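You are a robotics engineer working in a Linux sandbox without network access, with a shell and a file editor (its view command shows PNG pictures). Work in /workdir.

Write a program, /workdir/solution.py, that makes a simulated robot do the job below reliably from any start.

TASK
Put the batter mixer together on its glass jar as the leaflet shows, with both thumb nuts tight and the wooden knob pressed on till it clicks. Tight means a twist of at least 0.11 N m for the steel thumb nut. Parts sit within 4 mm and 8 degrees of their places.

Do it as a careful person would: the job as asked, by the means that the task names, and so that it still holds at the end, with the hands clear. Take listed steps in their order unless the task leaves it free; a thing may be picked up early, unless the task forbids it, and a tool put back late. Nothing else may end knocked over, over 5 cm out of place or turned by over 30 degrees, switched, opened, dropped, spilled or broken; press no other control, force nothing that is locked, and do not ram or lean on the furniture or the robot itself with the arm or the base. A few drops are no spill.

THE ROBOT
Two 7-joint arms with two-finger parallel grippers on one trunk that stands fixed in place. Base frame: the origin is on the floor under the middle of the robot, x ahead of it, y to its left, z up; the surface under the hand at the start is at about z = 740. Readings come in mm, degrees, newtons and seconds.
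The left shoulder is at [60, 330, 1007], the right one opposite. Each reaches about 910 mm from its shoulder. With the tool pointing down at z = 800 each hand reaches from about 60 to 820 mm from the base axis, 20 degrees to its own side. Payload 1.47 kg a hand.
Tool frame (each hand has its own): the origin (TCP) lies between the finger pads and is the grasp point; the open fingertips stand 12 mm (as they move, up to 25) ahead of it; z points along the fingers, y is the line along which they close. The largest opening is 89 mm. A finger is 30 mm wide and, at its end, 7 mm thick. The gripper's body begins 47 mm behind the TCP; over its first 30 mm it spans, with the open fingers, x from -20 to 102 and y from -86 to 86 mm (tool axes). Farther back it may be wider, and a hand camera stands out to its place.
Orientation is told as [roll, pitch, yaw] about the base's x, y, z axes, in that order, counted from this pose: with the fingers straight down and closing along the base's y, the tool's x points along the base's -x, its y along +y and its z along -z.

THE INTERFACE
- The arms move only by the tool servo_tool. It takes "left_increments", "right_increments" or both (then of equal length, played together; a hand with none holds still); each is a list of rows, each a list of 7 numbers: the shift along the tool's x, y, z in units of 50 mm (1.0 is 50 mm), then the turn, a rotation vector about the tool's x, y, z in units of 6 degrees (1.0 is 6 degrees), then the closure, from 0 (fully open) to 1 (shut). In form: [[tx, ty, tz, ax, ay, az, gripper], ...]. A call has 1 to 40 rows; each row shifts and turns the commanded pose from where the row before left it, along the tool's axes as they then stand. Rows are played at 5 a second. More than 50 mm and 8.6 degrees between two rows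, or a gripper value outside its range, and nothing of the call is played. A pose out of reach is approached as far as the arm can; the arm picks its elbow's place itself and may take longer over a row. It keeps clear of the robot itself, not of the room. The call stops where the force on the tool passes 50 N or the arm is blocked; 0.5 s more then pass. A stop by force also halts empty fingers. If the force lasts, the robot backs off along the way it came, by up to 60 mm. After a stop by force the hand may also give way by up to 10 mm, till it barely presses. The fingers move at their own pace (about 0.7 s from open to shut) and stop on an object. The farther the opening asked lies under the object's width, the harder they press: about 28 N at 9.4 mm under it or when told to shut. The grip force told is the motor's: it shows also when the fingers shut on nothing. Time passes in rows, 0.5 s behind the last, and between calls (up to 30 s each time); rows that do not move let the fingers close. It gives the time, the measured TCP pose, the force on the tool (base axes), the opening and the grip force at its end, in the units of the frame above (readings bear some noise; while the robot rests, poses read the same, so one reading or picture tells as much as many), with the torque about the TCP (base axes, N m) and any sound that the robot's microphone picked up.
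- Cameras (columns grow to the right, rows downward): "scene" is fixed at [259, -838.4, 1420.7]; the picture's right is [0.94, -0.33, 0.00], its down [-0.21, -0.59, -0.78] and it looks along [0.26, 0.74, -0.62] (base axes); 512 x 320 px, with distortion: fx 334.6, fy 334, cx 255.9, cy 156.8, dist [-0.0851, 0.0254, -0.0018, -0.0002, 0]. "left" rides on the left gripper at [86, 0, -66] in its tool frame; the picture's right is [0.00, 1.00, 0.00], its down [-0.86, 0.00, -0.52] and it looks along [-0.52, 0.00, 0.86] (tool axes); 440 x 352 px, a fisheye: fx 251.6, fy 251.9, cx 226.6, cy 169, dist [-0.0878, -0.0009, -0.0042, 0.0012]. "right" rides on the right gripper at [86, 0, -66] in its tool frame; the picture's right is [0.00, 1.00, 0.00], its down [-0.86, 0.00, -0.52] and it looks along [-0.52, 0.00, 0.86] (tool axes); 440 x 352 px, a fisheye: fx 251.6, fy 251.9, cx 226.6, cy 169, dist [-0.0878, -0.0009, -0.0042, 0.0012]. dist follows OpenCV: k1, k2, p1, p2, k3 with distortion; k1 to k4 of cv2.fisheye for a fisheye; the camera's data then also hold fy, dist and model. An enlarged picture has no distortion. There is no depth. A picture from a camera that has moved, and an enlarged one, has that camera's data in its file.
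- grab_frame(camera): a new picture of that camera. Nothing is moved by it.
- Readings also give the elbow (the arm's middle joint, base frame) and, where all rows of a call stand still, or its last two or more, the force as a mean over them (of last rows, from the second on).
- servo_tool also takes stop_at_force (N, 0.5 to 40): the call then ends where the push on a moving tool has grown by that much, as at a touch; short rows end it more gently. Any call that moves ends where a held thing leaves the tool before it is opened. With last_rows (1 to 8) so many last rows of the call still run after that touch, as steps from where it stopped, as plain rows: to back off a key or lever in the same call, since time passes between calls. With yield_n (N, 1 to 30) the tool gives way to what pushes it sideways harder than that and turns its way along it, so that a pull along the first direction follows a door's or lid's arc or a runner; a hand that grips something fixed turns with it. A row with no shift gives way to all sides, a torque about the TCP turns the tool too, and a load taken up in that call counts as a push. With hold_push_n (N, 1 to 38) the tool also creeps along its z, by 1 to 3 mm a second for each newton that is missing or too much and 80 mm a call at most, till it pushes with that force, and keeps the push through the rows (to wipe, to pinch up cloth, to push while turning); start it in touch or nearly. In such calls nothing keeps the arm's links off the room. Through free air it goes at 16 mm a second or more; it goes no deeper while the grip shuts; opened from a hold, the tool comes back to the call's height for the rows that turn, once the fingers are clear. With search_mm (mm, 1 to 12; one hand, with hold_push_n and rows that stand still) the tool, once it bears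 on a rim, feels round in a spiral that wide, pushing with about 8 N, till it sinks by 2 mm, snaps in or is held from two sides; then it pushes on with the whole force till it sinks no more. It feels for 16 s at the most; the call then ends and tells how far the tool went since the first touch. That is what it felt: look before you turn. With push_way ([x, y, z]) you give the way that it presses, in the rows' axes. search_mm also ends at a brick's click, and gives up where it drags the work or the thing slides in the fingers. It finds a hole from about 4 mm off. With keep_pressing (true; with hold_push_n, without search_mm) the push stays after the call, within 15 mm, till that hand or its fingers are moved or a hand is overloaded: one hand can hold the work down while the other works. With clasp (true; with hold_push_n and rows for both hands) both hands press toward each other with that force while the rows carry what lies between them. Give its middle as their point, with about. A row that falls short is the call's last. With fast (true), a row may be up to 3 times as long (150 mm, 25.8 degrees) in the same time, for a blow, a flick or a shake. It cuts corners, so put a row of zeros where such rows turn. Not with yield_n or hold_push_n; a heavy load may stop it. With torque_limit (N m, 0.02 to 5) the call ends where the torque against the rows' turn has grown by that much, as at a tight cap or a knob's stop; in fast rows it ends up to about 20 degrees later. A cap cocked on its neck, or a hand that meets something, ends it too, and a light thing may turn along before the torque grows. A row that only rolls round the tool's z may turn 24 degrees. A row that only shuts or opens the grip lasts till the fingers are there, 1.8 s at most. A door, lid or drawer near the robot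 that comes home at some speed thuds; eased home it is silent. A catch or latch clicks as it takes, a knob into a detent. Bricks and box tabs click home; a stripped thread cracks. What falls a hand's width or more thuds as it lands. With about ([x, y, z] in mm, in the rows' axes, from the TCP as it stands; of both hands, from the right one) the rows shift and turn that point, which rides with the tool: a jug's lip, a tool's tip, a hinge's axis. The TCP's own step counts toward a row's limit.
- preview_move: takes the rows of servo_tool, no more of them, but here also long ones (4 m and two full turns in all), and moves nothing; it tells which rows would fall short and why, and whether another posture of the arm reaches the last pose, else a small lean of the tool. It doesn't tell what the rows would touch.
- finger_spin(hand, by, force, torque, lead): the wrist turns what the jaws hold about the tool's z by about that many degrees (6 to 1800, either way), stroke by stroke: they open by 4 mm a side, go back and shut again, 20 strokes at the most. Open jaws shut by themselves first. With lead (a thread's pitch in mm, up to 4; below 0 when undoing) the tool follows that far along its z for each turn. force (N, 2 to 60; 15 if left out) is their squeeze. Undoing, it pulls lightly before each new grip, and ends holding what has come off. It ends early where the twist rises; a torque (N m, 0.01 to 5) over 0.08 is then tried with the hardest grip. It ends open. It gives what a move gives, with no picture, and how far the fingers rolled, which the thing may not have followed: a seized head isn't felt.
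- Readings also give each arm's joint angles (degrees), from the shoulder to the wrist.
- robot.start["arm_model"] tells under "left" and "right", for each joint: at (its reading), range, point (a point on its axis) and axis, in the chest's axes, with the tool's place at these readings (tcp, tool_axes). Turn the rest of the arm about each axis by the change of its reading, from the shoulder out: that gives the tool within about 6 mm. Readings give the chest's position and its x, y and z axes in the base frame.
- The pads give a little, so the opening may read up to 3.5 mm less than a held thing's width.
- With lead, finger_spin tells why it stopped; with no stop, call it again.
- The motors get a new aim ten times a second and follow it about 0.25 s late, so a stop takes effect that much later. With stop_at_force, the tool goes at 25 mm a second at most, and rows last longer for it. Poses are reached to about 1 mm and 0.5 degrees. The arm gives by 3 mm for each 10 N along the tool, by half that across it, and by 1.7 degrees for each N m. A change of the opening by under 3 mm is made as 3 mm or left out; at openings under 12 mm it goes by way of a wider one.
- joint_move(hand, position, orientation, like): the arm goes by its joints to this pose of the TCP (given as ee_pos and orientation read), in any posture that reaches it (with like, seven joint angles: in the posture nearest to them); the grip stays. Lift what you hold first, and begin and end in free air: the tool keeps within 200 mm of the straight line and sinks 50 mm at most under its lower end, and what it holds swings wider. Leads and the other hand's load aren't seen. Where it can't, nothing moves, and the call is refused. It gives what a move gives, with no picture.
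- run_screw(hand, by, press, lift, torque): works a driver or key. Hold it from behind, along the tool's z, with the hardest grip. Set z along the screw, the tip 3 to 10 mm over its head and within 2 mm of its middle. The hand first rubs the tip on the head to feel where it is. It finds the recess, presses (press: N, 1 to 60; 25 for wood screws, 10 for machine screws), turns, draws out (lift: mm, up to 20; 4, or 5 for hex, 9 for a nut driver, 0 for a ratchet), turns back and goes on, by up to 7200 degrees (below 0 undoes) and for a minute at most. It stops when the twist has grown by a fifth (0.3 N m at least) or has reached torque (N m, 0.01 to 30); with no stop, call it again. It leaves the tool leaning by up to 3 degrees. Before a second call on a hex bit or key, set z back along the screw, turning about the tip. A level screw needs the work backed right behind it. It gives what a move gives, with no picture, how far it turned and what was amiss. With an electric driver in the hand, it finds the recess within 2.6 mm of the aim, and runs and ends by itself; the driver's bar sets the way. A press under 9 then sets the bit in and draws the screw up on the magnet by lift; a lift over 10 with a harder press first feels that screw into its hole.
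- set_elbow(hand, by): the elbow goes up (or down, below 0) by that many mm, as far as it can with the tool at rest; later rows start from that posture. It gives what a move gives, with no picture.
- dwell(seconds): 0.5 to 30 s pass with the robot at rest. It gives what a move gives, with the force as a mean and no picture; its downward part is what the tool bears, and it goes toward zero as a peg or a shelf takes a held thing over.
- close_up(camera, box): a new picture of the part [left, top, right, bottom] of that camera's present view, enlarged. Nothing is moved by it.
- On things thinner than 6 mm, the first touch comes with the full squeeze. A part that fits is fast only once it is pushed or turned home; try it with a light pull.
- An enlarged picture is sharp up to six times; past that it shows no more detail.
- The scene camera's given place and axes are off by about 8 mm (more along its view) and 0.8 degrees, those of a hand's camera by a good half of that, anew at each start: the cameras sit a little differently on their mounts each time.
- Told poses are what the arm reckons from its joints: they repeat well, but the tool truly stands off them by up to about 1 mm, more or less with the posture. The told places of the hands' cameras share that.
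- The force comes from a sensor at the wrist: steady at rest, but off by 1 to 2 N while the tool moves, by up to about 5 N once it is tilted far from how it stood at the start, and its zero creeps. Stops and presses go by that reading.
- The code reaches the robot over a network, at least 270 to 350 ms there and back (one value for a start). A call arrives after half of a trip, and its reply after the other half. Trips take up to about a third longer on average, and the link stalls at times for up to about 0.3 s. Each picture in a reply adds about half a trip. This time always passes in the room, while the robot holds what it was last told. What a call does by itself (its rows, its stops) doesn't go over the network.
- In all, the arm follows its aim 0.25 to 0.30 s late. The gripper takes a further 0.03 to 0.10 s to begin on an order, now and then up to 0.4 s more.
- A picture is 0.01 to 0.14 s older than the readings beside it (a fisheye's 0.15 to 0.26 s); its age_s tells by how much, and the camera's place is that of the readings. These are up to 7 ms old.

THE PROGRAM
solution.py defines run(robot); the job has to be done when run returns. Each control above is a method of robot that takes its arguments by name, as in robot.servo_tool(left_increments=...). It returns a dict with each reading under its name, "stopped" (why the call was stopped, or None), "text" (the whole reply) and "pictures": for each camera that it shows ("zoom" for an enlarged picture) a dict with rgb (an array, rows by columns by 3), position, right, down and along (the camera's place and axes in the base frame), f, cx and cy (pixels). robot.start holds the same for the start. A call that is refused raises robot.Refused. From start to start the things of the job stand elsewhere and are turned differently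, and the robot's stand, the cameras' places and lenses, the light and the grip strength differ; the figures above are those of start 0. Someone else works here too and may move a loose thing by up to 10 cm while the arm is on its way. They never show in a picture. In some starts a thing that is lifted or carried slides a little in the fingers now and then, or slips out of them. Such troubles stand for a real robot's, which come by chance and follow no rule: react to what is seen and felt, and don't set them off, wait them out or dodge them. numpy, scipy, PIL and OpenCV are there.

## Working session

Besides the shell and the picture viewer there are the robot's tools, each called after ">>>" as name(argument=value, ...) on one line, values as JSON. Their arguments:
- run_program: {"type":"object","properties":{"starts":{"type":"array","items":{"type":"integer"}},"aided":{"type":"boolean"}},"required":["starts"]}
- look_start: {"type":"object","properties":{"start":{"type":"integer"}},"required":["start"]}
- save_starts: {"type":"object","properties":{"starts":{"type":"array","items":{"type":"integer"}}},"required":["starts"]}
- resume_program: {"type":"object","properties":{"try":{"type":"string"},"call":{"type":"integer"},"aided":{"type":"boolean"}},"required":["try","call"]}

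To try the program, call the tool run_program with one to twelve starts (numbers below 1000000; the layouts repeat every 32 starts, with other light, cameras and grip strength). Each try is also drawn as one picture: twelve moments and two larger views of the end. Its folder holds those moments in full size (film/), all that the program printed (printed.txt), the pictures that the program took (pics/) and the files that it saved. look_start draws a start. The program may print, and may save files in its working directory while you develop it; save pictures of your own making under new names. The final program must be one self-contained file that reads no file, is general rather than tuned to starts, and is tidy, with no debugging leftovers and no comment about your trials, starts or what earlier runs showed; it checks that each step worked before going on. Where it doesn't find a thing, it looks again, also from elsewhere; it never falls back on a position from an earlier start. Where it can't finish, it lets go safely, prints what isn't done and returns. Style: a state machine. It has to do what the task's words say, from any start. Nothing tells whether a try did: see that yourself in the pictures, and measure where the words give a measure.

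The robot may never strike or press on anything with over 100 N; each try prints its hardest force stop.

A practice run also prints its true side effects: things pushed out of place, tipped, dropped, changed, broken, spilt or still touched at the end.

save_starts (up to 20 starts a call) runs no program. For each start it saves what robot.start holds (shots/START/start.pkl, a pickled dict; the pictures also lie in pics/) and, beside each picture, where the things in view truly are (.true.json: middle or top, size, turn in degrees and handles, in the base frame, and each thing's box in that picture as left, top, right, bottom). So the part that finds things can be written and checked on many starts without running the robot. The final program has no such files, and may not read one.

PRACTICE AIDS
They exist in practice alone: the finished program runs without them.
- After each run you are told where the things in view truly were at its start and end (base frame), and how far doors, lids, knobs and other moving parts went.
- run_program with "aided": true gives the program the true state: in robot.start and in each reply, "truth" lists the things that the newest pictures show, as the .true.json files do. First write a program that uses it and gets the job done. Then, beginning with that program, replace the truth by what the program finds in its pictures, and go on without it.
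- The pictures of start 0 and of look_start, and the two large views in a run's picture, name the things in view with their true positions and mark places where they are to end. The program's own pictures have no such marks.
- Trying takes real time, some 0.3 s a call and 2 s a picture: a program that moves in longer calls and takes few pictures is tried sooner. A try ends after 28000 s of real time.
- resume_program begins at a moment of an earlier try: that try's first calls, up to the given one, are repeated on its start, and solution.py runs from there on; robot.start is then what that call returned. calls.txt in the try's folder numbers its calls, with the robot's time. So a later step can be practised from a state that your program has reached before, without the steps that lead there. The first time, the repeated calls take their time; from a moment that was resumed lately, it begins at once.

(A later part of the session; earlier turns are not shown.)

```bash
cd /workdir; cat src/43_world.py; grep -n "righted\|identify(\|scrutinise(" src/*.py; cat /tmp/t7.py; cat build.sh
```

```text
# ---------------------------------------------------------------- what stands where

TABLE_HEIGHT, SURVEY_DOUBT = 740.0, 6.0
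TRUNK = balls([-150, 0, 700], [-150, 0, 1500], 120, 10)


class Trouble(Exception):
    """A step did not work out as planned."""


class Lost(Trouble):
    """Something is not where it was thought to be."""


class Dropped(Lost):
    """A part has left the fingers, about over some place."""

    def __init__(self, part, place):
        super().__init__(f"the {part.kind.name} slipped out of the fingers")
        self.place = place


class Blocked(Trouble):
    """A hand finds no way to a pose."""


class Thing:
    """A part at a pose, which may be off by `doubt` mm."""

    def __init__(self, kind, T, doubt=0.0):
        self.kind, self.T, self.doubt = kind, T, doubt

    @property
    def core(self):
        return apply(self.T, self.kind.core)

    @property
    def cloud(self):
        return apply(self.T, self.kind.cloud)


class World:
    """The table, the board, the leaflet, the loose and the built parts, and where fingers met something unseen."""

    def __init__(self):
        self.table, self.board, self.sheet = TABLE_HEIGHT, None, np.zeros((0, 3))
        self.loose, self.built, self.arms, self.bumps, self.twist = [], {}, [], [], 0.0

    def inside_board(self, points):
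        """How far inside the board's outline some points lie."""
        local = (points[..., :2] - self.board[:2, 3]) @ self.board[:2, :2]
        return (BOARD_HALF - np.abs(local)).min(-1)

    def support(self, points, margin=0.0):
        """Height of the board or the table under some points."""
        if self.board is None:
            return self.table + BOARD_THICK
        return self.table + BOARD_THICK * (self.inside_board(points) > -margin)

    def headroom(self, points):
        """Height of some points over the board or the table."""
        return points[..., 2] - self.support(points, 3.0)

    def sunk(self, points):
        """How deep some points lie in the board or the table."""
        return float((self.support(points, -4.0) - points[..., 2]).max())

    def righted(self, kind, T):
        """The pose of a part that looks much the same upside down: the way up in which it rests on the table."""
        if kind.flip is None:
            return T
        misfit, other = (abs(self.sunk(apply(S, kind.cloud))) for S in (T, T @ kind.flip))
        return T @ kind.flip if other < 2 and misfit > max(2, other + 1) else T

    def buries(self, kind, T):
        """Whether a part at T would lie in the table, or largely inside or under parts of the mixer."""
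        T, eye = self.righted(kind, T), T[:3, 3] + 1000 * Z
        points = apply(T, kind.core + 0.85 * (kind.cloud - kind.core))
        hidden = [thing.kind.shape.hides(apply(inv(thing.T), eye), apply(inv(thing.T), points))
                  for thing in self.built.values()]
        return self.sunk(apply(T, kind.cloud)) > 4 or np.any(hidden, axis=0).mean() > 0.4

    def resting(self, kind, xy, R):
        """Pose of a part that rests with its core over xy."""
        T = pose([*xy, 0] - R @ kind.core, R)
        return shifted(T, Z * (self.support(np.array(xy)) - apply(T, kind.cloud)[:, 2].min()))

    def may_roll_off(self, thing):
        """Whether a thing is a knob that lies tipped over between the board and the table's near edge."""
        near = (thing.core - self.board[:3, 3]) @ self.board[:3, 0] < 5 - BOARD_HALF[0]
        return thing.kind.name == "knob" and near and 20 < angle(thing.T[:3, 2], Z) < 160

    def set_leaflet(self, T):
        if T is not None:
            ups, alongs = np.linspace(0, LEAFLET_HEIGHT, 34), np.linspace(-0.5, 0.5, 48) * LEAFLET_WIDTH
            self.sheet = apply(T, [[up, along, 0] for up in ups for along in alongs])

    def things(self):
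        return self.loose + list(self.built.values())

    def base(self):
        """The part by which the mixer's place is known."""
        return self.built.get("plate", self.built["jar"])

    def lid(self):
        """Points of the plate and of what sits on it."""
        return [point for thing in self.built.values() if "plate" in self.built
                for point in thing.cloud if point[2] > self.built["plate"].T[2, 3]]

    def move_mixer(self, move, doubt):
        """Move the base and what sits on it. What stands under it only slides and turns along.

        Small turns of the plate are turns on the jar; they add up to its twist.
        """
        base, move = self.base().T, pose(move[:3, 3], frame(move[:3, 2], move[:3, 0]))
        slide = levelled(move @ base) @ inv(levelled(base))
        on_jar = "plate" in self.built and not self.base().doubt and abs(bearing(slide[:3, 0])) < 8
        self.twist = self.twist + bearing(slide[:3, 0]) if on_jar else 0.0
        for thing in self.built.values():
            thing.T, thing.doubt = (slide if thing.T[2, 3] < base[2, 3] - 20 else move) @ thing.T, doubt

    def top(self):
        """Height of the tallest thing, the leaflet aside."""
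        return max([thing.cloud[:, 2].max() for thing in self.things()], default=self.table + 200)

    def free_spots(self, radius, count):
        """Places on the board with room for a part, well within reach of both arms."""
        grid = np.array(list(itertools.product(*[np.arange(-half, half, 10.0) for half in BOARD_HALF], [0])))
        spots = apply(self.board, grid)[:, :2]
        taken = np.vstack([self.sheet] + [thing.cloud for thing in self.things()])
        room = np.minimum(cKDTree(taken[:, :2]).query(spots)[0], self.inside_board(spots) + 20) - radius
        reach = np.array([np.linalg.norm(spots - arm.chain.shoulder[:2], axis=1) for arm in self.arms])
        cost = np.maximum(65 - room, 0) / 10 + np.maximum(reach.max(0) - 560, 0) / 25 + 99 * (room < 18)
        found = []
        for _ in range(count):
            found.append((cost.min(), spots[cost.argmin()]))
            cost[np.linalg.norm(spots - found[-1][1], axis=1) < 70] = 999
        return found


class Obstacles:
    """What one arm has to keep clear of just now; with no arm named, what stays when the other one is away."""

    def __init__(self, world, arm, without=None):
        self.world = world
        groups = [(world.sheet, 7.0)] + [(points, 1.0) for points in world.bumps]
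        groups += [(thing.cloud, thing.doubt) for thing in world.things() if thing is not without]
        self.robot = np.vstack([TRUNK] + [other.chain.column for other in world.arms])
        for other in world.arms:
            if arm is not None and other is not arm:
                groups += [(apply(other.tool, hand(other.gap).points), 5.0), (other.load(other.tool), 1.0)]
                self.robot = np.vstack([self.robot, *other.chain.links(other.joints)])
        self.points = np.vstack([points for points, _ in groups])
        self.doubt = np.concatenate([np.full(len(points), doubt) for points, doubt in groups])
        self.tree = cKDTree(self.points)

    def from_hand(self, T, gap):
        """Least distance between the hand and the things; up to 30 mm."""
        local = apply(inv(T), self.points)
        near = (np.abs(local - [29, 0, -122]) < [120, 120, 180]).all(1)
        return float((hand(gap).distance(local[near]) - self.doubt[near]).min(initial=30))

    def under_hand(self, T, gap):
        return float(self.world.headroom(apply(T, hand(gap).points)).min())

    def from_points(self, points):
        """Least distance between some points and the things; up to 100 mm."""
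        distance, index = self.tree.query(points, distance_upper_bound=100)
        near = np.isfinite(distance)
        return float((distance[near] - self.doubt[index[near]]).min(initial=100))


src/30_vision.py:261:def identify(views, kind, centre, span=(14, 14, 16)):
src/30_vision.py:272:def scrutinise(views, kind, centre):
src/30_vision.py:274:    score, T = identify(views, kind, centre)
src/35_survey.py:127:        fit, T = identify([view], kind, np.array([*xy, self.level]), (12, 12, 0))
src/43_world.py:68:    def righted(self, kind, T):
src/43_world.py:77:        T, eye = self.righted(kind, T), T[:3, 3] + 1000 * Z
src/70_job.py:186:        thing.T, thing.doubt = self.world.righted(thing.kind, T), 0.0
src/70_job.py:220:                fits = {thing: scrutinise(views[thing][-2:], thing.kind, thing.core) for thing in views}
src/70_job.py:246:        fits = [scrutinise(pair, kind, place) for pair, place in zip(views, places)]
exec(open('/workdir/dev/load.py').read())
import re
name=sys.argv[1]
for run in sorted(glob.glob('/workdir/runs/04[0-9]_start*')):
    if not os.path.exists(run+'/log.txt'): continue
    fs=sorted(glob.glob(run+'/state/*_plan.pkl'))
    if not fs: continue
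    world=loadstate(os.path.basename(run),os.path.basename(fs[0])[:-4]).world
    for l in open(run+'/log.txt'):
        m=re.match(r'\s+fit(\d+) identify . '+name+r' a=(\S+)',l)
        if m and float(m[2])>0.3 and os.path.exists(f'{run}/fit/{int(m[1]):03d}.pkl'):
            V,kind,x,a,score,T=loadfit(os.path.basename(run),int(m[1]))
            s,S0=identify(V,kind,x,*a); S=world.righted(kind,S0)
            d=norm(apply(S,kind.core)-apply(T,kind.core)); r=angle(S[:3,2],T[:3,2]) if name!='crank' else turn_between(S,T)
            bad=d>0.7 or r>2 or s<score-0.04 or S is not S0
            print(f'\n{os.path.basename(run)} {m[1]} {score:.2f}->{s:.2f} d {d:.1f} r {r:.0f} righted {S is not S0} z {apply(T,kind.core)[2]:.0f} tilt {angle(T[:3,2],Z):.0f}' if bad else '.',end='',flush=True)
#!/bin/bash
# ./build.sh '{"stop":"plate"}'  -> dev build;  ./build.sh final -> clean build
cd /workdir
if [ "$1" = final ]; then cat src/*.py > solution.py; else (cat src/*.py; echo "CFG = ${1:-{\}}"; cat dev/debug.py) > solution.py; fi
python3 -m py_compile solution.py && rm -rf __pycache__ && wc -l solution.py
```

```bash
cd /workdir; sed -n 1,400p src/70_job.py
```

```text
# ---------------------------------------------------------------- the job

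class Step:
    """One step of the leaflet: a part goes on the point `at` of the part named `on`.

    height: where it ends, over the jar's foot or else over the plate's underside. rise: from how far above
    that it is lowered. near: how close to its end it has to sink. spins: the turns at which it fits.
    over: other parts that it passes over. socket: its point that goes on.
    travel: the last of the way, which it has to be screwed or pressed. play: how far askew it may sit.
    """

    def __init__(self, label, kind, on, at, height, rise, near, spins, over=(), socket=(0, 0), travel=0, play=7):
        self.label, self.kind, self.on, self.at, self.height, self.rise = label, kind, on, at, height, rise
        self.near, self.spins, self.over, self.socket, self.travel, self.play = near, spins, over, socket, travel, play


STEPS = [
    *[Step(f"beater {i + 1}", "beater", "jar", (*at, SOCKET_TOP), SOCKET_FLOOR, 114, 8, QUARTERS)
      for i, at in enumerate(SHAFTS)],
    Step("plate", "plate", "jar", (0, 0, JAR_HEIGHT), JAR_HEIGHT, 40, 2.5, (0,), ("beater 1", "beater 2"), play=1.5),
    *[Step(f"brass gear {i + 1}", "brass gear", f"beater {i + 1}", (0, 0, BEATER_LENGTH - 6), PLATE_TOP, 28, 6,
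           QUARTERS) for i in range(2)],
    Step("red gear", "red gear", "plate", (*AXLE, AXLE_TOP), PLATE_TOP, 32, 6, QUARTERS),
    Step("bridge", "bridge", "plate", (*AXLE, STUD_TOP), SPACER_TOP, 51, 6, (0, 180)),
    *[Step(f"thumb nut {i + 1}", "thumb nut", "plate", (*at, STUD_TOP), SPACER_TOP + BRIDGE_THICK, 24, 10.5,
           range(0, 360, 30), travel=7) for i, at in enumerate(POSTS)],
    Step("crank", "crank", "red gear", (0, 0, RED_TOP - 3), PLATE_TOP + HUB_TOP, 26, 6, QUARTERS,
         socket=(-CRANK_ARM, 0)),
    Step("knob", "knob", "crank", (CRANK_ARM, 0, CRANK_PIN_TOP), PLATE_TOP + HUB_TOP + CRANK_THICK, 26, 10,
         range(0, 360, 15), travel=7),
]
TILES = {"left": (500, 250, 0), "right": (-500, -250)}
SURVEY_SHIFTS = ((0, 0), (-70, 90), (20, -90))
SMALL_TURNS = attitudes([0], 1, (0, -4, 4, -8, 8))
FAIR_FIT, POOR_FIT, MOST_TROUBLES, FARTHEST_SHIFT = 0.3, 0.22, 10, 130
TIGHT, TIGHT_UNHELD, STEADYING, HARDEST_PUSH = 0.2, 0.16, 10, 40


class Job:
    """The state machine. Each state is a method that returns the next one."""

    def __init__(self, robot):
        self.link, self.world, dice = Link(robot), World(), np.random.default_rng(0)
        self.arms = self.world.arms = [Arm(self.link, name, self.world, dice) for name in ("left", "right")]
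        self.todo, self.troubles, self.squarings = list(STEPS), 0, 0
        self.surveys, self.views, self.calibrated, self.refuted = 0, {}, set(), []
        self.part = self.arm = self.grasp = self.opening = self.onward = self.site = None
        self.gauged, self.fastened, self.doubts, self.parked, self.astray = None, None, 0, 0, False

    def run(self):
        state = self.survey
        while state is not None:
            state = self.advance(state)

    def advance(self, state):
        try:
            return state()
        except Trouble as trouble:
            return self.recover(trouble)

    @property
    def step(self):
        return self.todo[0]

    def use(self, arm):
        """Get the other arm out of the way. If this one hems it in, this one goes first."""
        other = self.other(arm)
        if norm(other.tool[:3, 3] - other.home[:3, 3]) > 10:
            try:
                other.go(other.home)
            except Blocked:
                arm.go(arm.home)
                other.go(other.home)
        return arm

    def other(self, arm):
        return self.arms[1 - self.arms.index(arm)]

    def nearest_arm(self, thing):
        return min(self.arms, key=lambda arm: norm((thing.core - arm.chain.shoulder)[:2]))

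    # -- finding things

    def survey(self):
        """Photograph the whole table and take stock of what lies on it."""
        shift = SURVEY_SHIFTS[self.surveys % len(SURVEY_SHIFTS)]
        self.surveys += 1
        for arm in self.arms:
            self.use(arm)
            for row, y in enumerate(TILES[arm.name]):
                for x in (265, 515, 765)[::1 - 2 * (row % 2)]:
                    eye = np.array([np.clip(x + shift[0], 400, 600), np.clip(y + shift[1], -450, 450), 1160.0])
                    R = downward(0, 16 + np.degrees(np.arctan2(x - eye[0], 400)))
                    arm.go(pose(eye - R @ arm.mount[:3, 3], R), FULL_GAP)
                    self.views[x, y] = arm.look(np.array([x, y, self.world.table + 20]), 155)
        self.take_stock()
        if len(self.calibrated) < len(self.arms):
            return self.calibrate
        at_large = self.step.label not in self.world.built and all(arm.held is None for arm in self.arms)
        return self.retrieve if self.astray and at_large else self.choose

    def likeliest(self, survey, kind, allowed, count):
        """(score, thing) for the best few spots for a kind of part. One that has proved empty counts for less."""
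        spots = list(itertools.islice(survey.spots(kind, allowed), count + 4))
        if kind.radius < 25:
            spots = [survey.examine(kind, spot) for spot in spots]
        spots = [(score * 0.6 ** sum(name == kind.name and norm(xy - at) < 15 for name, at in self.refuted), xy, R)
                 for score, xy, R in spots]
        best = []
        for score, xy, R in sorted(spots, key=first, reverse=True):
            if all(cdist([xy], other.cloud[:, :2]).min() > 8 for _, other in best):
                best.append((score, Thing(kind, self.world.resting(kind, xy, R), SURVEY_DOUBT)))
        return best[:count]

    def find_mixer(self):
        """Find the jar, or the plate once it lies on it, and take all that is built to stand there."""
        world, xy, lidded = self.world, map_xy(), "plate" in self.world.built
        allowed = (np.abs(xy[..., 0] - 520) < 280) & (np.abs(xy[..., 1]) < 450)
        if self.site is not None:
            allowed &= np.linalg.norm(xy - self.site, axis=-1) < FARTHEST_SHIFT
        survey = Survey(self.views, world.table + (JAR_HEIGHT - BOARD_THICK / 2) * lidded)
        found = self.likeliest(survey, kit()["plate" if lidded else "jar"], allowed, 1)[0][1]
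        if len(world.built) < 2:
            world.built["jar"] = found
        world.move_mixer(pose((found.core - world.base().core) * [1, 1, 0]), SURVEY_DOUBT)

    def take_stock(self):
        world, xy = self.world, map_xy()
        if len(world.built) < 2 or world.base().doubt:
            self.find_mixer()
        survey = Survey(self.views, world.table, world.lid())
        if world.board is None:
            world.board = survey.board(world.built["jar"].core)
            world.set_leaflet(survey.leaflet(world.board))
        allowed = (world.inside_board(xy) > -160) & ((xy - world.board[:2, 3]) @ world.board[:2, 0] > -230)
        if len(world.sheet):
            allowed &= ~footprint(np.vstack([world.sheet, world.sheet + [400, 0, 0]]), 8)
        allowed &= ~footprint(world.built["jar"].cloud, 4)
        wanted = collections.Counter([step.kind for step in self.todo if step.label not in world.built] + ["stand"] * 2)
        wanted.subtract(arm.held.kind.name for arm in self.arms if arm.held is not None)
        world.loose = [thing for thing in world.loose if thing.kind.name == "rails"]
        for name, kind in kit().items():
            for score, thing in self.likeliest(survey, kind, allowed, wanted[name]) if wanted[name] > 0 else ():
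                if score > (0.5 if name == "stand" else 0.15):
                    world.loose.append(thing)
                    allowed &= ~footprint(thing.cloud, 6)

    def calibrate(self):
        """Find out how each arm's camera and joints are off their told places, from a flat part seen from all sides."""
        for arm in self.arms:
            if arm.name in self.calibrated:
                continue
            flat = [thing for thing in self.world.loose if thing.kind.name in ("plate", "bridge")]
            if not flat:
                raise Lost("neither the plate nor the bridge was found")
            thing = min(flat, key=lambda thing: norm((thing.core - arm.chain.shoulder)[:2]))
            kind, sightings = thing.kind, []
            for _ in self.use(arm).tour(thing.core, kind.radius, 10, variety=1.0):
                view = arm.look(thing.core, kind.radius + 20)
                score, T = recognise_level(view, kind, thing.core)
                if score > 1.3 * kind.clear:
                    sightings.append((view, arm.chain.forward(arm.joints)[1:], T))
            if len(sightings) < 7:
                self.refute(thing)
            correction, zeros, T, stray = calibrate(kind, sightings)
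            if stray > 1.2 or agreement([view for view, _, _ in sightings], kind.shape, T) < kind.clear:
                raise Lost(f"the {arm.name} camera's views of the {kind.name} do not agree")
            arm.correction, arm.zeros = correction, zeros
            arm.aim = arm.tool
            self.calibrated.add(arm.name)
            self.measured(thing, T)
            for view in self.views.values():
                view.camera = view.told @ correction if view.name == arm.name else view.camera
        self.world.board = None
        self.take_stock()
        return self.choose

    def refute(self, thing):
        self.refuted.append((thing.kind.name, thing.core[:2]))
        raise Lost(f"the {thing.kind.name} is not where it seemed to be")

    def measured(self, thing, T):
        """Take note of a loose part's pose from a close look."""
        if thing.kind.name == "knob":
            T = pose(T[:3, 3], frame(T[:3, 2], Z if abs(T[2, 2]) < 0.99 else X))
        thing.T, thing.doubt = self.world.righted(thing.kind, T), 0.0
        on_rails = thing.kind.name == "bridge" and T[2, 3] - self.world.support(T[:3, 3]) > 5
        if on_rails and all(other.kind.name != "rails" for other in self.world.loose):
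            self.world.loose.append(Thing(kit()["rails"], T))

    def choose(self):
        """Decide what to work on. A part that might roll off the table is seen to before its turn."""
        if not self.todo:
            return self.finish
        for arm in self.arms:
            if arm.held is not None:
                self.arm, self.part = arm, arm.held
                return self.onward
        if self.step.label in self.world.built:
            return self.check
        parts = [thing for thing in self.world.loose if self.troubles < 2 and self.world.may_roll_off(thing)]
        parts = parts or [thing for thing in self.world.loose if thing.kind.name == self.step.kind]
        if not parts:
            raise Lost(f"no {self.step.kind} was found")
        self.part = parts[0] if self.part not in parts else self.part
        return self.find

    def doubtful_beside(self, part):
        tree = cKDTree(part.cloud)
        return [thing for thing in self.world.loose if thing.doubt and tree.query(thing.cloud)[0].min() < 35]

    def find(self):
        """Measure the part, and the things close beside it, from two sides; if it does not show, from two others."""
        part, arm = self.part, self.use(self.nearest_arm(self.part))
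        views = {thing: [] for thing in (part, *self.doubtful_beside(part))}
        for count, _ in enumerate(arm.tour(part.core, part.kind.radius, 4)):
            for thing in views:
                views[thing].append(arm.look(thing.core, thing.kind.radius + 18))
            if count % 2:
                fits = {thing: scrutinise(views[thing][-2:], thing.kind, thing.core) for thing in views}
                seen = [thing for thing, (score, T) in fits.items()
                        if score > thing.kind.clear and not self.world.buries(thing.kind, T)]
                for thing in seen:
                    self.measured(thing, fits[thing][1])
                if part in seen:
                    return self.plan
        self.refute(part)

    def retrieve(self):
        """Look for the part on and in the mixer. It may have fallen there, or even into its place."""
        arm, step, world = self.use(self.arm), self.step, self.world
        if step.kind != "plate":
            self.inspect(arm, ())
        kind, jar, goals = kit().get(f"standing {step.kind}", kit()[step.kind]), world.built["jar"].T, self.goals(step)
        seat = apply(goals[0], kind.core)
        level = min(seat[2] - jar[2, 3], JAR_HEIGHT + 24)
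        rings = [ring(radius, level, n=n) for radius, n in ((0, 1), (27, 6), (52, 12)) if radius + kind.radius < 95]
        places = [seat, *apply(jar, np.vstack(rings))]
        views = list(zip(*[[arm.look(place, kind.radius + 18) for place in places]
                           for _ in arm.tour(places[1], 60, 2)]))
        seated = [Prior(shifted(goal, step.travel * Z), (1.5, 1.5, 2, 2, 2, 2)) for goal in goals]
        score, T = max((seek(views[0], kind, prior, [np.eye(3)]) for prior in seated), key=first)
        self.part = Thing(kit()[step.kind], T)
        if score > 1.2 * kind.clear and self.height_in_place(self.part) is not None:
            return self.note_built()
        fits = [scrutinise(pair, kind, place) for pair, place in zip(views, places)]
        score, T = max((fit for fit in fits if not world.buries(kind, fit[1])), key=first, default=(0, None))
        if score < kind.clear:
            return self.choose
        world.loose.insert(0, self.part)
        self.measured(self.part, T)
        return self.plan

    def base_in_view(self):
        """The kind as which the mixer's base shows by now, and the parts that it is made of."""
        base = self.world.base()
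        if any(step.label == "bridge" for step in self.todo):
            return base.kind, (base,)
        return kit()["bridged plate"], (base, self.world.built["bridge"])

    def locate_base(self, views, kind):
        """(agreement, pose) of the mixer's base. The jar counts as unmoved unless the pictures speak against it."""
        base, spread = self.world.base(), (5, 5, 2, 0.5, 0.5, 5)
        score, T = seek(views, kind, Prior(base.T, spread), SMALL_TURNS)
        if score < 1.3 * kind.clear or base.doubt:
            elsewhere = recognise(views, kind, base.core, (14, 14, 3))[1]
            return max((score, T), seek(views, kind, Prior(elsewhere, spread), SMALL_TURNS), key=first)
        if kind.name == "jar":
            unmoved = track(views, kind, Prior(base.T, spread), 1.5)
            return unmoved if unmoved[0] > 0.96 * score else (score, T)
        return score, T

    def inspect(self, arm, labels):
        """Measure the mixer as far as it is built, and some of its parts closely. Gives how well each of them shows."""
        built, base, (kind, body) = self.world.built, self.world.base(), self.base_in_view()
        close, wide = {label: [] for label in labels if built[label] is not base}, []
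        middle = apply(base.T, [0, 0, 8 if "plate" in built else 65])
        for _ in self.use(arm).tour(middle, 80, 2):
            wide.append(arm.look(middle, 88, body))
            for label in close:
                close[label].append(arm.look(*self.showing(built[label]), [built[label]]))
        score, T = self.locate_base(wide, kind)
        if score < kind.clear:
            if base.doubt:
                self.refute(base)
            base.doubt = SURVEY_DOUBT
            raise Lost(f"the {base.kind.name} is not where it was")
        self.world.move_mixer(T @ inv(base.T), 0.0)
        self.site, scores = base.core[:2], dict.fromkeys(labels, score)
        for label, views in close.items():
            scores[label], built[label].T = self.locate(views, label)
        return scores

    def gauge(self):
        """Measure the part's place with the camera of the arm that is to put it there, as a rule before the pick."""
        arm, step = self.arm, self.step
        if min(self.inspect(arm, (step.on, *step.over)).values()) < POOR_FIT and self.troubles < 3:
            raise Trouble(f"the place of the {step.kind} does not show well")
        self.gauged = arm
        return self.plan if arm.held is None else self.fit

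    def glance(self, arm):
        """See, from just over it, that the mixer still stands where it was measured."""
        base, (kind, body) = self.world.base(), self.base_in_view()
        view = arm.look(apply(base.T, [0, 0, 8 if "plate" in self.world.built else 65]), 75, body)
        if track([view], kind, Prior(base.T, (1, 1, 1, 0.3, 0.3, 1)))[0] < 0.7 * kind.clear and self.troubles < 3:
            raise Trouble(f"the {base.kind.name} does not show where it was")

    def locate(self, views, label):
        """(agreement, pose) of a part of the mixer that is about in its place."""
        part, step = self.world.built[label], next(step for step in STEPS if step.label == label)
        goal = min(self.goals(step), key=lambda goal: turn_between(goal, part.T))
        socket, depth = np.array([*step.socket, 0]), 4 + step.travel / 2
        T = pose(apply(goal, socket) + step.travel / 2 * Z, turn(Z, bearing(part.T[:3, 0]))) @ pose(-socket)
        if part.kind.name == "beater" and "plate" not in self.world.built:
            leans = [turn(heading(side), lean) for lean in (1.2, 2.4) for side in range(0, 360, 45)]
            return track(views, part.kind, Prior(T, (0.7, 0.7, 1, 3, 3, 10)), 1.5, leans)
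        if part.kind.name == "beater":
            return seek(views, part.kind, Prior(T, (1, 1, 1, 0.3, 0.3, 10)), SMALL_TURNS, (3, 3, 1))
        starts, spread = [T], (1.5, 1.5, depth, 2, 2, 10)
        if part.kind.name == "crank":
            all_round = attitudes([0], 1, range(0, 360, 3))
            starts += sweep(views, part.kind.shape, socket, all_round, apply(T, socket), (2, 2, 3), 2)
        return max((seek(views, part.kind, Prior(S, spread), SMALL_TURNS, (3, 3, depth)) for S in starts), key=first)

    def showing(self, thing):
        """Middle and radius of what shows of a part of the mixer."""
        if thing.kind.name == "beater" and "plate" in self.world.built:
            return apply(thing.T, [0, 0, BEATER_LENGTH - 8]), 20
        if thing.kind.name == "crank":
            return apply(thing.T, [-CRANK_ARM, 0, CRANK_THICK]), 2 * CRANK_ARM + 14
        return thing.core, thing.kind.radius + 8

    # -- planning

    def goals(self, step):
        """The poses at which the step's part may end."""
        anchor, base = self.world.built[step.on].T, self.world.built["jar" if step.on == "jar" else "plate"].T
        place = [*apply(anchor, step.at)[:2], base[2, 3] + step.height]
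        goals = [pose(place, turn(Z, bearing(anchor[:3, 0]) + spin)) @ pose([*-np.array(step.socket), 0])
                 for spin in step.spins]
        if step.kind == "crank":
            return [min(goals, key=lambda goal: goal[:3, 0] @ self.world.built["plate"].T[:3, 1])]
        return goals

    def fitting(self, arm, obstacles, grip, width):
        """(cost, pose) of the tool for fitting the part with this grip. A plan keeps some room in hand."""
        options = [(3 * (self.gauged not in (None, arm)), goal @ inv(grip)) for goal in self.goals(self.step)]
        return best_landing(arm, obstacles, options, width, self.step.rise, 0.7 if arm.held is None else 0.05)

    def parking(self, arm, obstacles, spots, grip, width):
        """(cost, pose) of the tool for laying the part down with this grip."""
        options = rest_options(self.world, spots, self.part.kind, grip, width)
        return best_landing(arm, obstacles, options, width, 30, 0.7)

    def shaft_grasp(self, arm):
        """(cost, grasp) with which an arm can stand a beater in its socket."""
        obstacles = Obstacles(self.world, None, self.part)
        grasps = shaft_hold().usable(self.goals(self.step)[0], self.world, True)
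        return min(((grasp.cost + self.fitting(arm, obstacles, inv(grasp.T), grasp.width)[0], grasp)
                    for grasp in grasps if grasp.T[1, 1] > 0.9), key=first)

    def plan(self):
        """Choose the arm and the grasp. A part that cannot go straight to its place is first laid down elsewhere.

        If there is no grasp at all, the things beside it that the close look did not bear out are forgotten;
        if that is no help, the part is pushed into the open.
        """
        part, world, plan = self.part, self.world, None
        obstacles = Obstacles(world, None, part)
        if part.kind.name == "beater" and not is_standing_beater(part):
            shafts = {arm: self.shaft_grasp(self.other(arm)) for arm in self.arms}
            plan, self.onward = plan_pick(world, self.arms, part, lambda arm, grasp: shafts[arm][0] + min(
                map(first, passes(inv(grasp.T), grasp.width, shafts[arm][1])), default=np.inf), True), self.hand_over
        elif part.kind.name == self.step.kind:
            plan, self.onward = plan_pick(world, self.arms, part, lambda arm, grasp: self.fitting(
                arm, obstacles, inv(grasp.T), grasp.width)[0], True), self.fit
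        if plan is None:
            spots = world.free_spots(part.kind.radius, 3)
            plan, self.onward = plan_pick(world, self.arms, part, lambda arm, grasp: self.parking(
                arm, obstacles, spots, inv(grasp.T), grasp.width)[0], False), self.park
        if plan is None and self.troubles > 1:
            self.shove()
        if plan is None:
            self.part, world.bumps = None, []
            world.loose = [thing for thing in world.loose if thing not in (part, *self.doubtful_beside(part))] + [part]
            raise Trouble(f"no grasp reaches the {part.kind.name}")
        _, self.arm, self.grasp, self.opening = plan
        if self.gauged is None and self.onward != self.park and not self.astray:
            self.arm = self.arm if self.onward == self.fit else self.other(self.arm)
            return self.gauge
        return self.pick

    # -- handling

    def shove(self):
        """Push a hemmed-in part along the table with the shut fingers, if there is a way."""
        part, plan = self.part, plan_shove(self.world, self.arms, self.part)
        if plan is not None:
            arm, start, end = plan
```

```bash
cd /workdir; sed -n 400,740p src/70_job.py
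```

```text
            arm, start, end = plan
            self.use(arm).go(shifted(start, APPROACH * Z), 0)
            offset = arm.settle(shifted(start, 25 * Z))
            if arm.lower(offset @ start) < 2:
                arm.line(offset @ end, step=3, stop_at_force=2 * TOUCH)
                arm.line(shifted(arm.aim, 5 * unit(start[:3, 3] - end[:3, 3])), step=3)
            arm.line(shifted(arm.aim, APPROACH * Z), step=8)
            self.world.loose.remove(part)
            raise Lost(f"the {part.kind.name} was hemmed in and had to be pushed aside")

    def take(self, arm, grasp, spread):
        """From just before the part: look once more, slide the open jaws over it and shut them."""
        part = self.part
        view = arm.look(part.core, part.kind.radius + 10, [part])
        expected = Prior(part.T, spread, pose(part.core))
        score, T = seek([view], part.kind, expected, [np.eye(3)], 2 * expected.spread[:3])
        if score < 0.8 * part.kind.clear:
            raise (Lost if part in self.world.loose else Trouble)(f"the {part.kind.name} has shifted")
        part.T = T
        offset = arm.settle(T @ grasp.T @ pose([0, 0, 10 - APPROACH]))
        if arm.line(offset @ T @ grasp.T, step=3, stop_at_force=6) and norm((inv(arm.tool) @ T @ grasp.T)[:3, 3]) > 2:
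            self.world.bumps.append(apply(arm.tool, fingertips(arm.gap)))
            arm.line(arm.tool @ pose([0, 0, -APPROACH]), step=10)
            raise Trouble(f"the fingers met something beside the {part.kind.name}")
        arm.jaws(0)
        if not -5 < arm.gap - grasp.width < 3:
            arm.jaws(max(grasp.width, arm.gap) + 2 * SPARE)
            arm.line(arm.tool @ pose([0, 0, -APPROACH]), step=10)
            raise Trouble(f"the jaws did not get hold of the {part.kind.name}")
        slip = (inv(arm.tool) @ T @ grasp.T)[:3, 3] * [1, 0, 1]
        arm.held, arm.grip, arm.width = part, pose(slip) @ inv(grasp.T), grasp.width
        self.world.bumps.clear()

    def check_grip(self, arm):
        """Measure how the part sits in the jaws. One that cannot be made out there is to be laid down."""
        kind, expected = arm.held.kind, arm.tool @ arm.grip
        view = arm.look(apply(expected, kind.core), kind.radius + 14, [arm.held])
        score, T = track_held(view, kind, expected, arm.tool @ pose([0, 0, tip_length(arm.gap) - 6]))
        if score < FAIR_FIT:
            self.onward = self.park
            raise Trouble(f"the {kind.name} does not sit in the jaws as it should")
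        arm.grip = inv(arm.tool) @ T

    def pick(self):
        arm, grasp, part = self.use(self.arm), self.grasp, self.part
        arm.go(part.T @ grasp.T @ pose([0, 0, -APPROACH]), self.opening)
        self.take(arm, grasp, (2, 2, 0.5, 1, 1, 2))
        self.world.loose.remove(part)
        arm.line(shifted(arm.aim, APPROACH * Z), step=8)
        self.check_grip(arm)
        return self.onward

    def meeting(self, giver, taker):
        """Pose of the beater, and the taker's grasp on it, at which it can pass from hand to hand."""
        obstacles, options, found = Obstacles(self.world, None), [], []
        side = bearing(taker.chain.shoulder - giver.chain.shoulder)
        grasps = passes(giver.grip, giver.gap, self.shaft_grasp(taker)[1])
        places = [(cost / 3 + (z - 900) / 60, [*spot, z]) for cost, spot in self.world.free_spots(60, 3)
                  for z in (900, 960, 1040)]
        for (cost, place), swing, tilt, (cramp, grasp) in itertools.product(places, (0, -30, 30), (35, 50), grasps):
            axis = turn(Z, side + swing) @ turn(Y, tilt) @ Z
            R = frame(axis, -Z) @ frame(Z, giver.grip[2, :3]).T
            options.append((cost + abs(swing) / 40 + cramp, pose(place - R @ [0, 0, 80], R), grasp))
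        for cost, T, grasp in sorted(options, key=first):
            hands = ((giver, T @ inv(giver.grip)), (taker, T @ grasp.T))
            if len(found) < 20 and all(arm.room(obstacles, S) > 25 for arm, S in hands):
                cost += sum(arm.effort(obstacles, S @ pose([0, 0, -back])) for arm, S in hands for back in (0, 60)) / 2
                if cost < np.inf and giver.elbow_room(hands[0][1], *hands[1]) > 20:
                    found.append((cost + giver.dice.random(), T, grasp))
        if not found:
            self.onward = self.park
            raise Trouble("the hands find no place to meet")
        return min(found, key=first)[1:]

    def hand_over(self):
        """Pass the beater to the other hand, which takes it by the end of its shaft."""
        giver, taker, part = self.arm, self.other(self.arm), self.part
        T, grasp = self.meeting(giver, taker)
        self.use(giver).go(T @ inv(giver.grip))
        self.check_grip(giver)
        part.T = giver.tool @ giver.grip
        taker.go(part.T @ grasp.T @ pose([0, 0, -APPROACH]), 24)
        self.onward = self.park
        self.take(taker, grasp, (1.5, 1.5, 1.5, 1, 1, 1))
        giver.held, self.arm, self.onward = None, taker, self.fit
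        giver.jaws(giver.gap + 22)
        giver.line(giver.aim @ pose([0, 0, -70]), step=10)
        self.check_grip(self.use(taker))
        return self.fit

    def release(self, arm):
        part, arm.held = arm.held, None
        part.T = arm.tool @ arm.grip
        arm.jaws(max(arm.gap + 2 * RELEASE_SPARE, 15))
        arm.line(arm.aim @ pose([0, 0, -APPROACH]), step=6)

    def park(self):
        self.lay_down(self.use(self.arm))
        self.parked += 1
        if self.parked > 2:
            raise Trouble(f"the {self.part.kind.name} had to be laid down once more")
        return self.choose

    def lay_down(self, arm):
        """Lay the held part on the board, where it can be taken again."""
        self.part = part = arm.held
        spots = self.world.free_spots(part.kind.radius, 3)
        _, T = self.parking(arm, Obstacles(self.world, arm), spots, arm.grip, arm.width)
        if T is None:
            raise Trouble(f"there is no room to lay the {part.kind.name} down")
        self.put_down(arm, T)

    def put_down(self, arm, T):
        """Carry the held part high, for it may dangle; lower it at T till it touches, and let go."""
        part = arm.held
        for S in (arm.tool, T):
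            with contextlib.suppress(Blocked):
                arm.go(arm.raised(S, part.kind.radius / 2))
        arm.go(shifted(T, (30 + part.kind.radius) * Z))
        early = arm.lower(T)
        self.release(arm)
        part.doubt = SURVEY_DOUBT
        self.world.loose.insert(0, part)
        if early > 15:
            raise Lost(f"the {part.kind.name} came down otherwise than planned")

    def way_in(self, goal):
        """The poses through which the part is lowered to a goal, from the hover on."""
        step, seat = self.step, shifted(goal, -1.2 * Z)
        if step.kind != "plate":
            return [shifted(goal, step.rise * Z), seat]
        tips = np.array([apply(self.world.built[label].T, [0, 0, BEATER_LENGTH - 3]) for label in step.over])
        R = turn(Z, bearing(tips[1] - tips[0]))
        threaded = pose([*(tips.mean(0) - R @ [*np.mean(SHAFTS, axis=0), 0])[:2], goal[2, 3]], R)
        return [shifted(threaded, step.rise * Z), shifted(threaded, 17 * Z), shifted(goal, 14 * Z), seat]

    def fit(self):
        """Put the part in its place."""
        arm, step = self.arm, self.step
        if self.gauged is not arm:
            return self.gauge
        _, T = self.fitting(arm, Obstacles(self.world, None), arm.grip, arm.width)
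        if T is None:
            self.onward = self.park
            return self.park
        hover, *way = self.way_in(T @ arm.grip)
        self.use(arm).go(hover @ inv(arm.grip))
        self.glance(arm)
        self.check_grip(arm)
        hover, *way = [T @ inv(arm.grip) for T in (hover, *way)]
        offset, self.link.sounds = arm.settle(shifted(hover, -4 * Z)), ""
        if not all(arm.sink(offset @ T, step.near) for T in way):
            arm.line(shifted(arm.aim, (hover[2, 3] - arm.aim[2, 3]) * Z), step=6)
            raise Trouble(f"the {step.kind} does not go on")
        self.release(arm)
        return self.note_built()

    def note_built(self):
        self.world.built[self.step.label], self.fastened, self.doubts = self.part, None, 0
        return self.check

    def from_above(self, point, gap, leans=(0,)):
        """(cost, arm, pose) of each arm that can bring its fingertips down on a point of the mixer, the best first."""
        obstacles, best = Obstacles(self.world, None, self.part), []
        for arm in self.arms:
            options = []
            for side, lean in itertools.product(range(0, 360, 45), leans):
                R = downward(side, lean)
                T = pose(point - R[:, 2] * tip_length(gap), R)
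                options.append((arm.effort(obstacles, T) + lean / 4 + arm.dice.random() / 2, arm, T))
            best.append(min(options, key=first))
        if min(best, key=first)[0] == np.inf:
            raise Trouble(f"no hand reaches the {self.step.kind} from above")
        return sorted((option for option in best if option[0] < np.inf), key=first)

    def steadying(self, arm, turning):
        """(cost, pose) at which shut fingers lie on the far stud, clear of the other hand turning at a pose."""
        obstacles, options = Obstacles(self.world, None), []
        stud = apply(self.world.built["plate"].T, [-self.step.at[0], self.step.at[1], STUD_TOP + 1])
        swept = np.vstack([apply(turning @ pose(R=turn(Z, spin)), hand(NUT_WIDTH + 16).points)
                           for spin in range(0, 360, 15)])
        for swing, roll in itertools.product(range(-60, 61, 15), (-90, 0, 90)):
            R = downward(bearing(turning[:3, 3] - stud) + swing, 84)
            T = pose(stud + R @ [PAD_HALF, 0, 10 - tip_length(0)], R @ turn(Z, roll))
            apart = hand(0).distance(apply(inv(T), swept)).min()
            if apart > 15 and obstacles.from_hand(shifted(T, 8 * Z), 0) > 4:
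                cost = sum(arm.effort(obstacles, T @ pose([0, 0, -back])) for back in (0, 70)) / 2
                if cost < np.inf and arm.elbow_room(T, self.other(arm), turning) > 25:
                    options.append((cost + max(0, 30 - apart) / 5 + arm.dice.random(), T))
        return min(options, key=first, default=(np.inf, None))

    def tighten(self):
        """Screw the nut down with one hand, while the other, if it gets there, keeps the mixer from turning."""
        gap, plans = NUT_WIDTH + 2 * SPARE, []
        for cost, arm, T in self.from_above(apply(self.part.T, [0, 0, NUT_COLLAR]), gap):
            effort, rest = self.steadying(self.other(arm), T)
            plans += [(cost + effort + 5 * self.troubles, arm, T, rest), (cost + 15, arm, T, None)]
        _, self.arm, T, rest = min(plans, key=first)
        helper = self.use(self.arm if rest is None else self.other(self.arm))
        with contextlib.nullcontext() if rest is None else helper.leaning(rest, STEADYING):
            self.arm.go(shifted(T, APPROACH * Z), gap)
            try:
                self.screw_down(self.arm, self.part, gap, TIGHT_UNHELD if rest is None else TIGHT)
            finally:
                self.arm.line(shifted(self.arm.aim, (T[2, 3] + APPROACH - self.arm.aim[2, 3]) * Z), step=6)
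        return self.check

    def screw_down(self, arm, nut, gap, torque):
        """Turn the nut till it is down on the bridge and takes the twist."""
        seat, self.fastened = self.goals(self.step)[0][2, 3], False
        for _ in range(10):
            T = pose(nut.T[:3, 3] + (NUT_COLLAR + tip_length(gap)) * Z, downward(bearing(arm.tool[:3, 0])))
            if arm.tool[2, 3] > T[2, 3] + 10 and arm.lower(arm.settle(shifted(T, 16 * Z)) @ T) > 5:
                raise Trouble("the open jaws do not go over the thumb nut")
            arm.settle(T)
            tight = arm.spin(780, torque)
            expected = Prior(shifted(nut.T, max(seat - nut.T[2, 3], -2 * THREAD_PITCH) * Z), (1, 1, 2, 2, 2, 20))
            view = arm.look(nut.core, nut.kind.radius + 10, [nut])
            score, nut.T = seek([view], nut.kind, expected, attitudes([0], 1, nut.kind.spins))
            if score < nut.kind.clear:
                raise Trouble("the thumb nut does not show between the fingers")
            if tight and nut.T[2, 3] > seat + 3:
                arm.spin(-180, 2 * torque)
                raise Trouble("the thumb nut sticks before it is down")
            if tight:
                self.fastened = True
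                return
        raise Trouble("the thumb nut does not come tight")

    def square_up(self):
        """Turn the plate back, which the tightening has twisted on the jar, by shutting the jaws square on the bridge."""
        self.squarings += 1
        square, obstacles = self.world.built["plate"].T @ pose(R=turn(Z, -self.world.twist)), Obstacles(self.world, None)
        tools = [square @ pose([*AXLE, SPACER_TOP + 2.5 + tip_length(BRIDGE_WIDTH)], downward(side)) for side in (0, 180)]
        _, self.arm, T = min(((arm.effort(obstacles, T), arm, T) for arm in self.arms for T in tools), key=first)
        with self.use(self.arm).astride(T, BRIDGE_WIDTH + 2 * SPARE):
            self.arm.jaws(0)
        return self.check

    def clicked(self):
        return "snap" in self.link.sounds or "click" in self.link.sounds

    def press(self):
        """Push the knob onto its pin with the shut fingers, till it clicks."""
        _, self.arm, T = self.from_above(apply(self.part.T, [0, 0, KNOB_HEIGHT]), 0, (0, 10, 20))[0]
        arm = self.use(self.arm)
        arm.go(shifted(T, 25 * Z), 0)
        offset = arm.settle(shifted(T, 8 * Z))
        arm.bear_down(offset @ T, HARDEST_PUSH, self.clicked)
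        self.part.T = shifted(self.part.T, min(0, arm.tool[2, 3] - T[2, 3]) * Z)
        arm.line(shifted(offset @ T, APPROACH * Z), step=4)
        self.fastened = self.clicked()
        if not self.fastened:
            raise Trouble("the knob has not clicked")
        return self.check

    def crank_error(self):
        """Degrees by which the crank is turned from pointing between the brass gears."""
        return wrap(bearing(self.world.built["crank"].T[:3, 0]) - bearing(-self.world.built["plate"].T[:3, 1]))

    def wind_back(self):
        """Turn the crank towards its place, with the knob loosely between the jaws."""
        crank, knob, gap, error = self.world.built["crank"], self.part, KNOB_WIDTH + 2 * SPARE, self.crank_error()
        axle, obstacles = apply(crank.T, [-CRANK_ARM, 0, 0]), Obstacles(self.world, None, knob)
        arc = [pose(axle, turn(Z, spin)) @ pose(-axle) for spin in np.linspace(0, -np.clip(error, -70, 70), 8)]
        tools = [pose(knob.core + tip_length(gap) * Z, downward(bearing(crank.T[:3, 0]) + side)) for side in (0, 180)]
        _, arm, T = min(((arm.effort(obstacles, T) + arm.effort(obstacles, arc[-1] @ T), arm, T)
                         for arm in self.arms for T in tools), key=first)
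        with self.use(arm).astride(T, gap) as offset:
            arm.jaws(KNOB_WIDTH + 1)
            arm.line(*[offset @ move @ T for move in arc[1:]], step=3, stop_at_force=3 * TOUCH)
            crank.T, knob.T = arc[-1] @ crank.T, arc[-1] @ knob.T
        raise Trouble(f"the crank stood {abs(error):.0f} degrees off and had to be turned back")

    def height_in_place(self, part):
        """How high over its end the step's part is; None unless it sits in its place, or on its way there."""
        step, goal = self.step, min(self.goals(self.step), key=lambda goal: turn_between(goal, part.T))
        off = part.core - apply(goal, part.kind.core)
        askew = angle(part.T[:3, 2], Z) if step.travel else turn_between(goal, part.T)
        return off[2] if norm(off[:2]) < 3.5 and off[2] < 2.5 + step.travel and askew < step.play else None

    def check(self):
        """See that the part sits in its place. If it twice does not, it counts as loose and is fitted anew."""
        step, self.part = self.step, self.world.built[self.step.label]
        score = min(self.inspect(self.arm, ("crank", "knob") if step.kind == "knob" else (step.label,)).values())
        above = self.height_in_place(self.part)
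        if score < FAIR_FIT or above is None:
            self.doubts += 1
            if self.doubts > 1 and self.fastened is None:
                self.part.doubt, self.astray = SURVEY_DOUBT, True
                self.world.loose.insert(0, self.world.built.pop(step.label))
            raise Trouble(f"the {step.kind} does not sit right")
        if step.travel and (above > 3 or not self.fastened):
            return self.press if step.kind == "knob" else self.tighten
        if step.kind == "thumb nut" and abs(self.world.twist) > 1.5 and self.squarings < 4:
            return self.square_up
        if step.kind == "knob" and abs(self.crank_error()) > 3:
            return self.wind_back
        print(f"{step.label}: in place")
        self.todo.pop(0)
        self.gauged, self.troubles, self.parked, self.astray = None, 0, 0, False
        return self.choose

    # -- endings

    def recover(self, trouble):
        print(f"{self.step.label if self.todo else 'end'}: {trouble}")
        self.gauged, self.troubles = None, self.troubles + 1
        if isinstance(trouble, Dropped):
            self.astray |= norm((trouble.place - self.world.base().core)[:2]) < 130 or self.troubles > 2
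        if self.troubles > MOST_TROUBLES:
            return self.finish
        return self.survey if isinstance(trouble, Lost) or len(self.calibrated) < 2 else self.choose

    def set_down(self, arm):
        """Lower the held part, as it hangs, onto the freest spot of the board, and let go."""
        kind, spot = arm.held.kind, self.world.free_spots(arm.held.kind.radius, 1)[0][1]
        self.put_down(arm, self.world.resting(kind, spot, (arm.tool @ arm.grip)[:3, :3]) @ inv(arm.grip))

    def finish(self):
        """Lay down what is still held, take the hands away and tell how the job stands."""
        for _, arm in itertools.product(range(2), sorted(self.arms, key=lambda arm: arm.held is not None)):
            for let_go in (self.lay_down, self.set_down):
                with contextlib.suppress(Trouble):
                    if arm.held is not None:
                        let_go(arm)
            with contextlib.suppress(Trouble):
                if arm.held is None:
                    arm.go(arm.home)
        for arm in self.arms:
            if arm.held is not None:
                print(f"The {arm.name} hand keeps the {arm.held.kind.name}: it finds no safe place for it.")
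        print("Not done: " + ", ".join(step.label for step in self.todo) if self.todo else "The mixer is put together.")


def run(robot):
    Job(robot).run()
```

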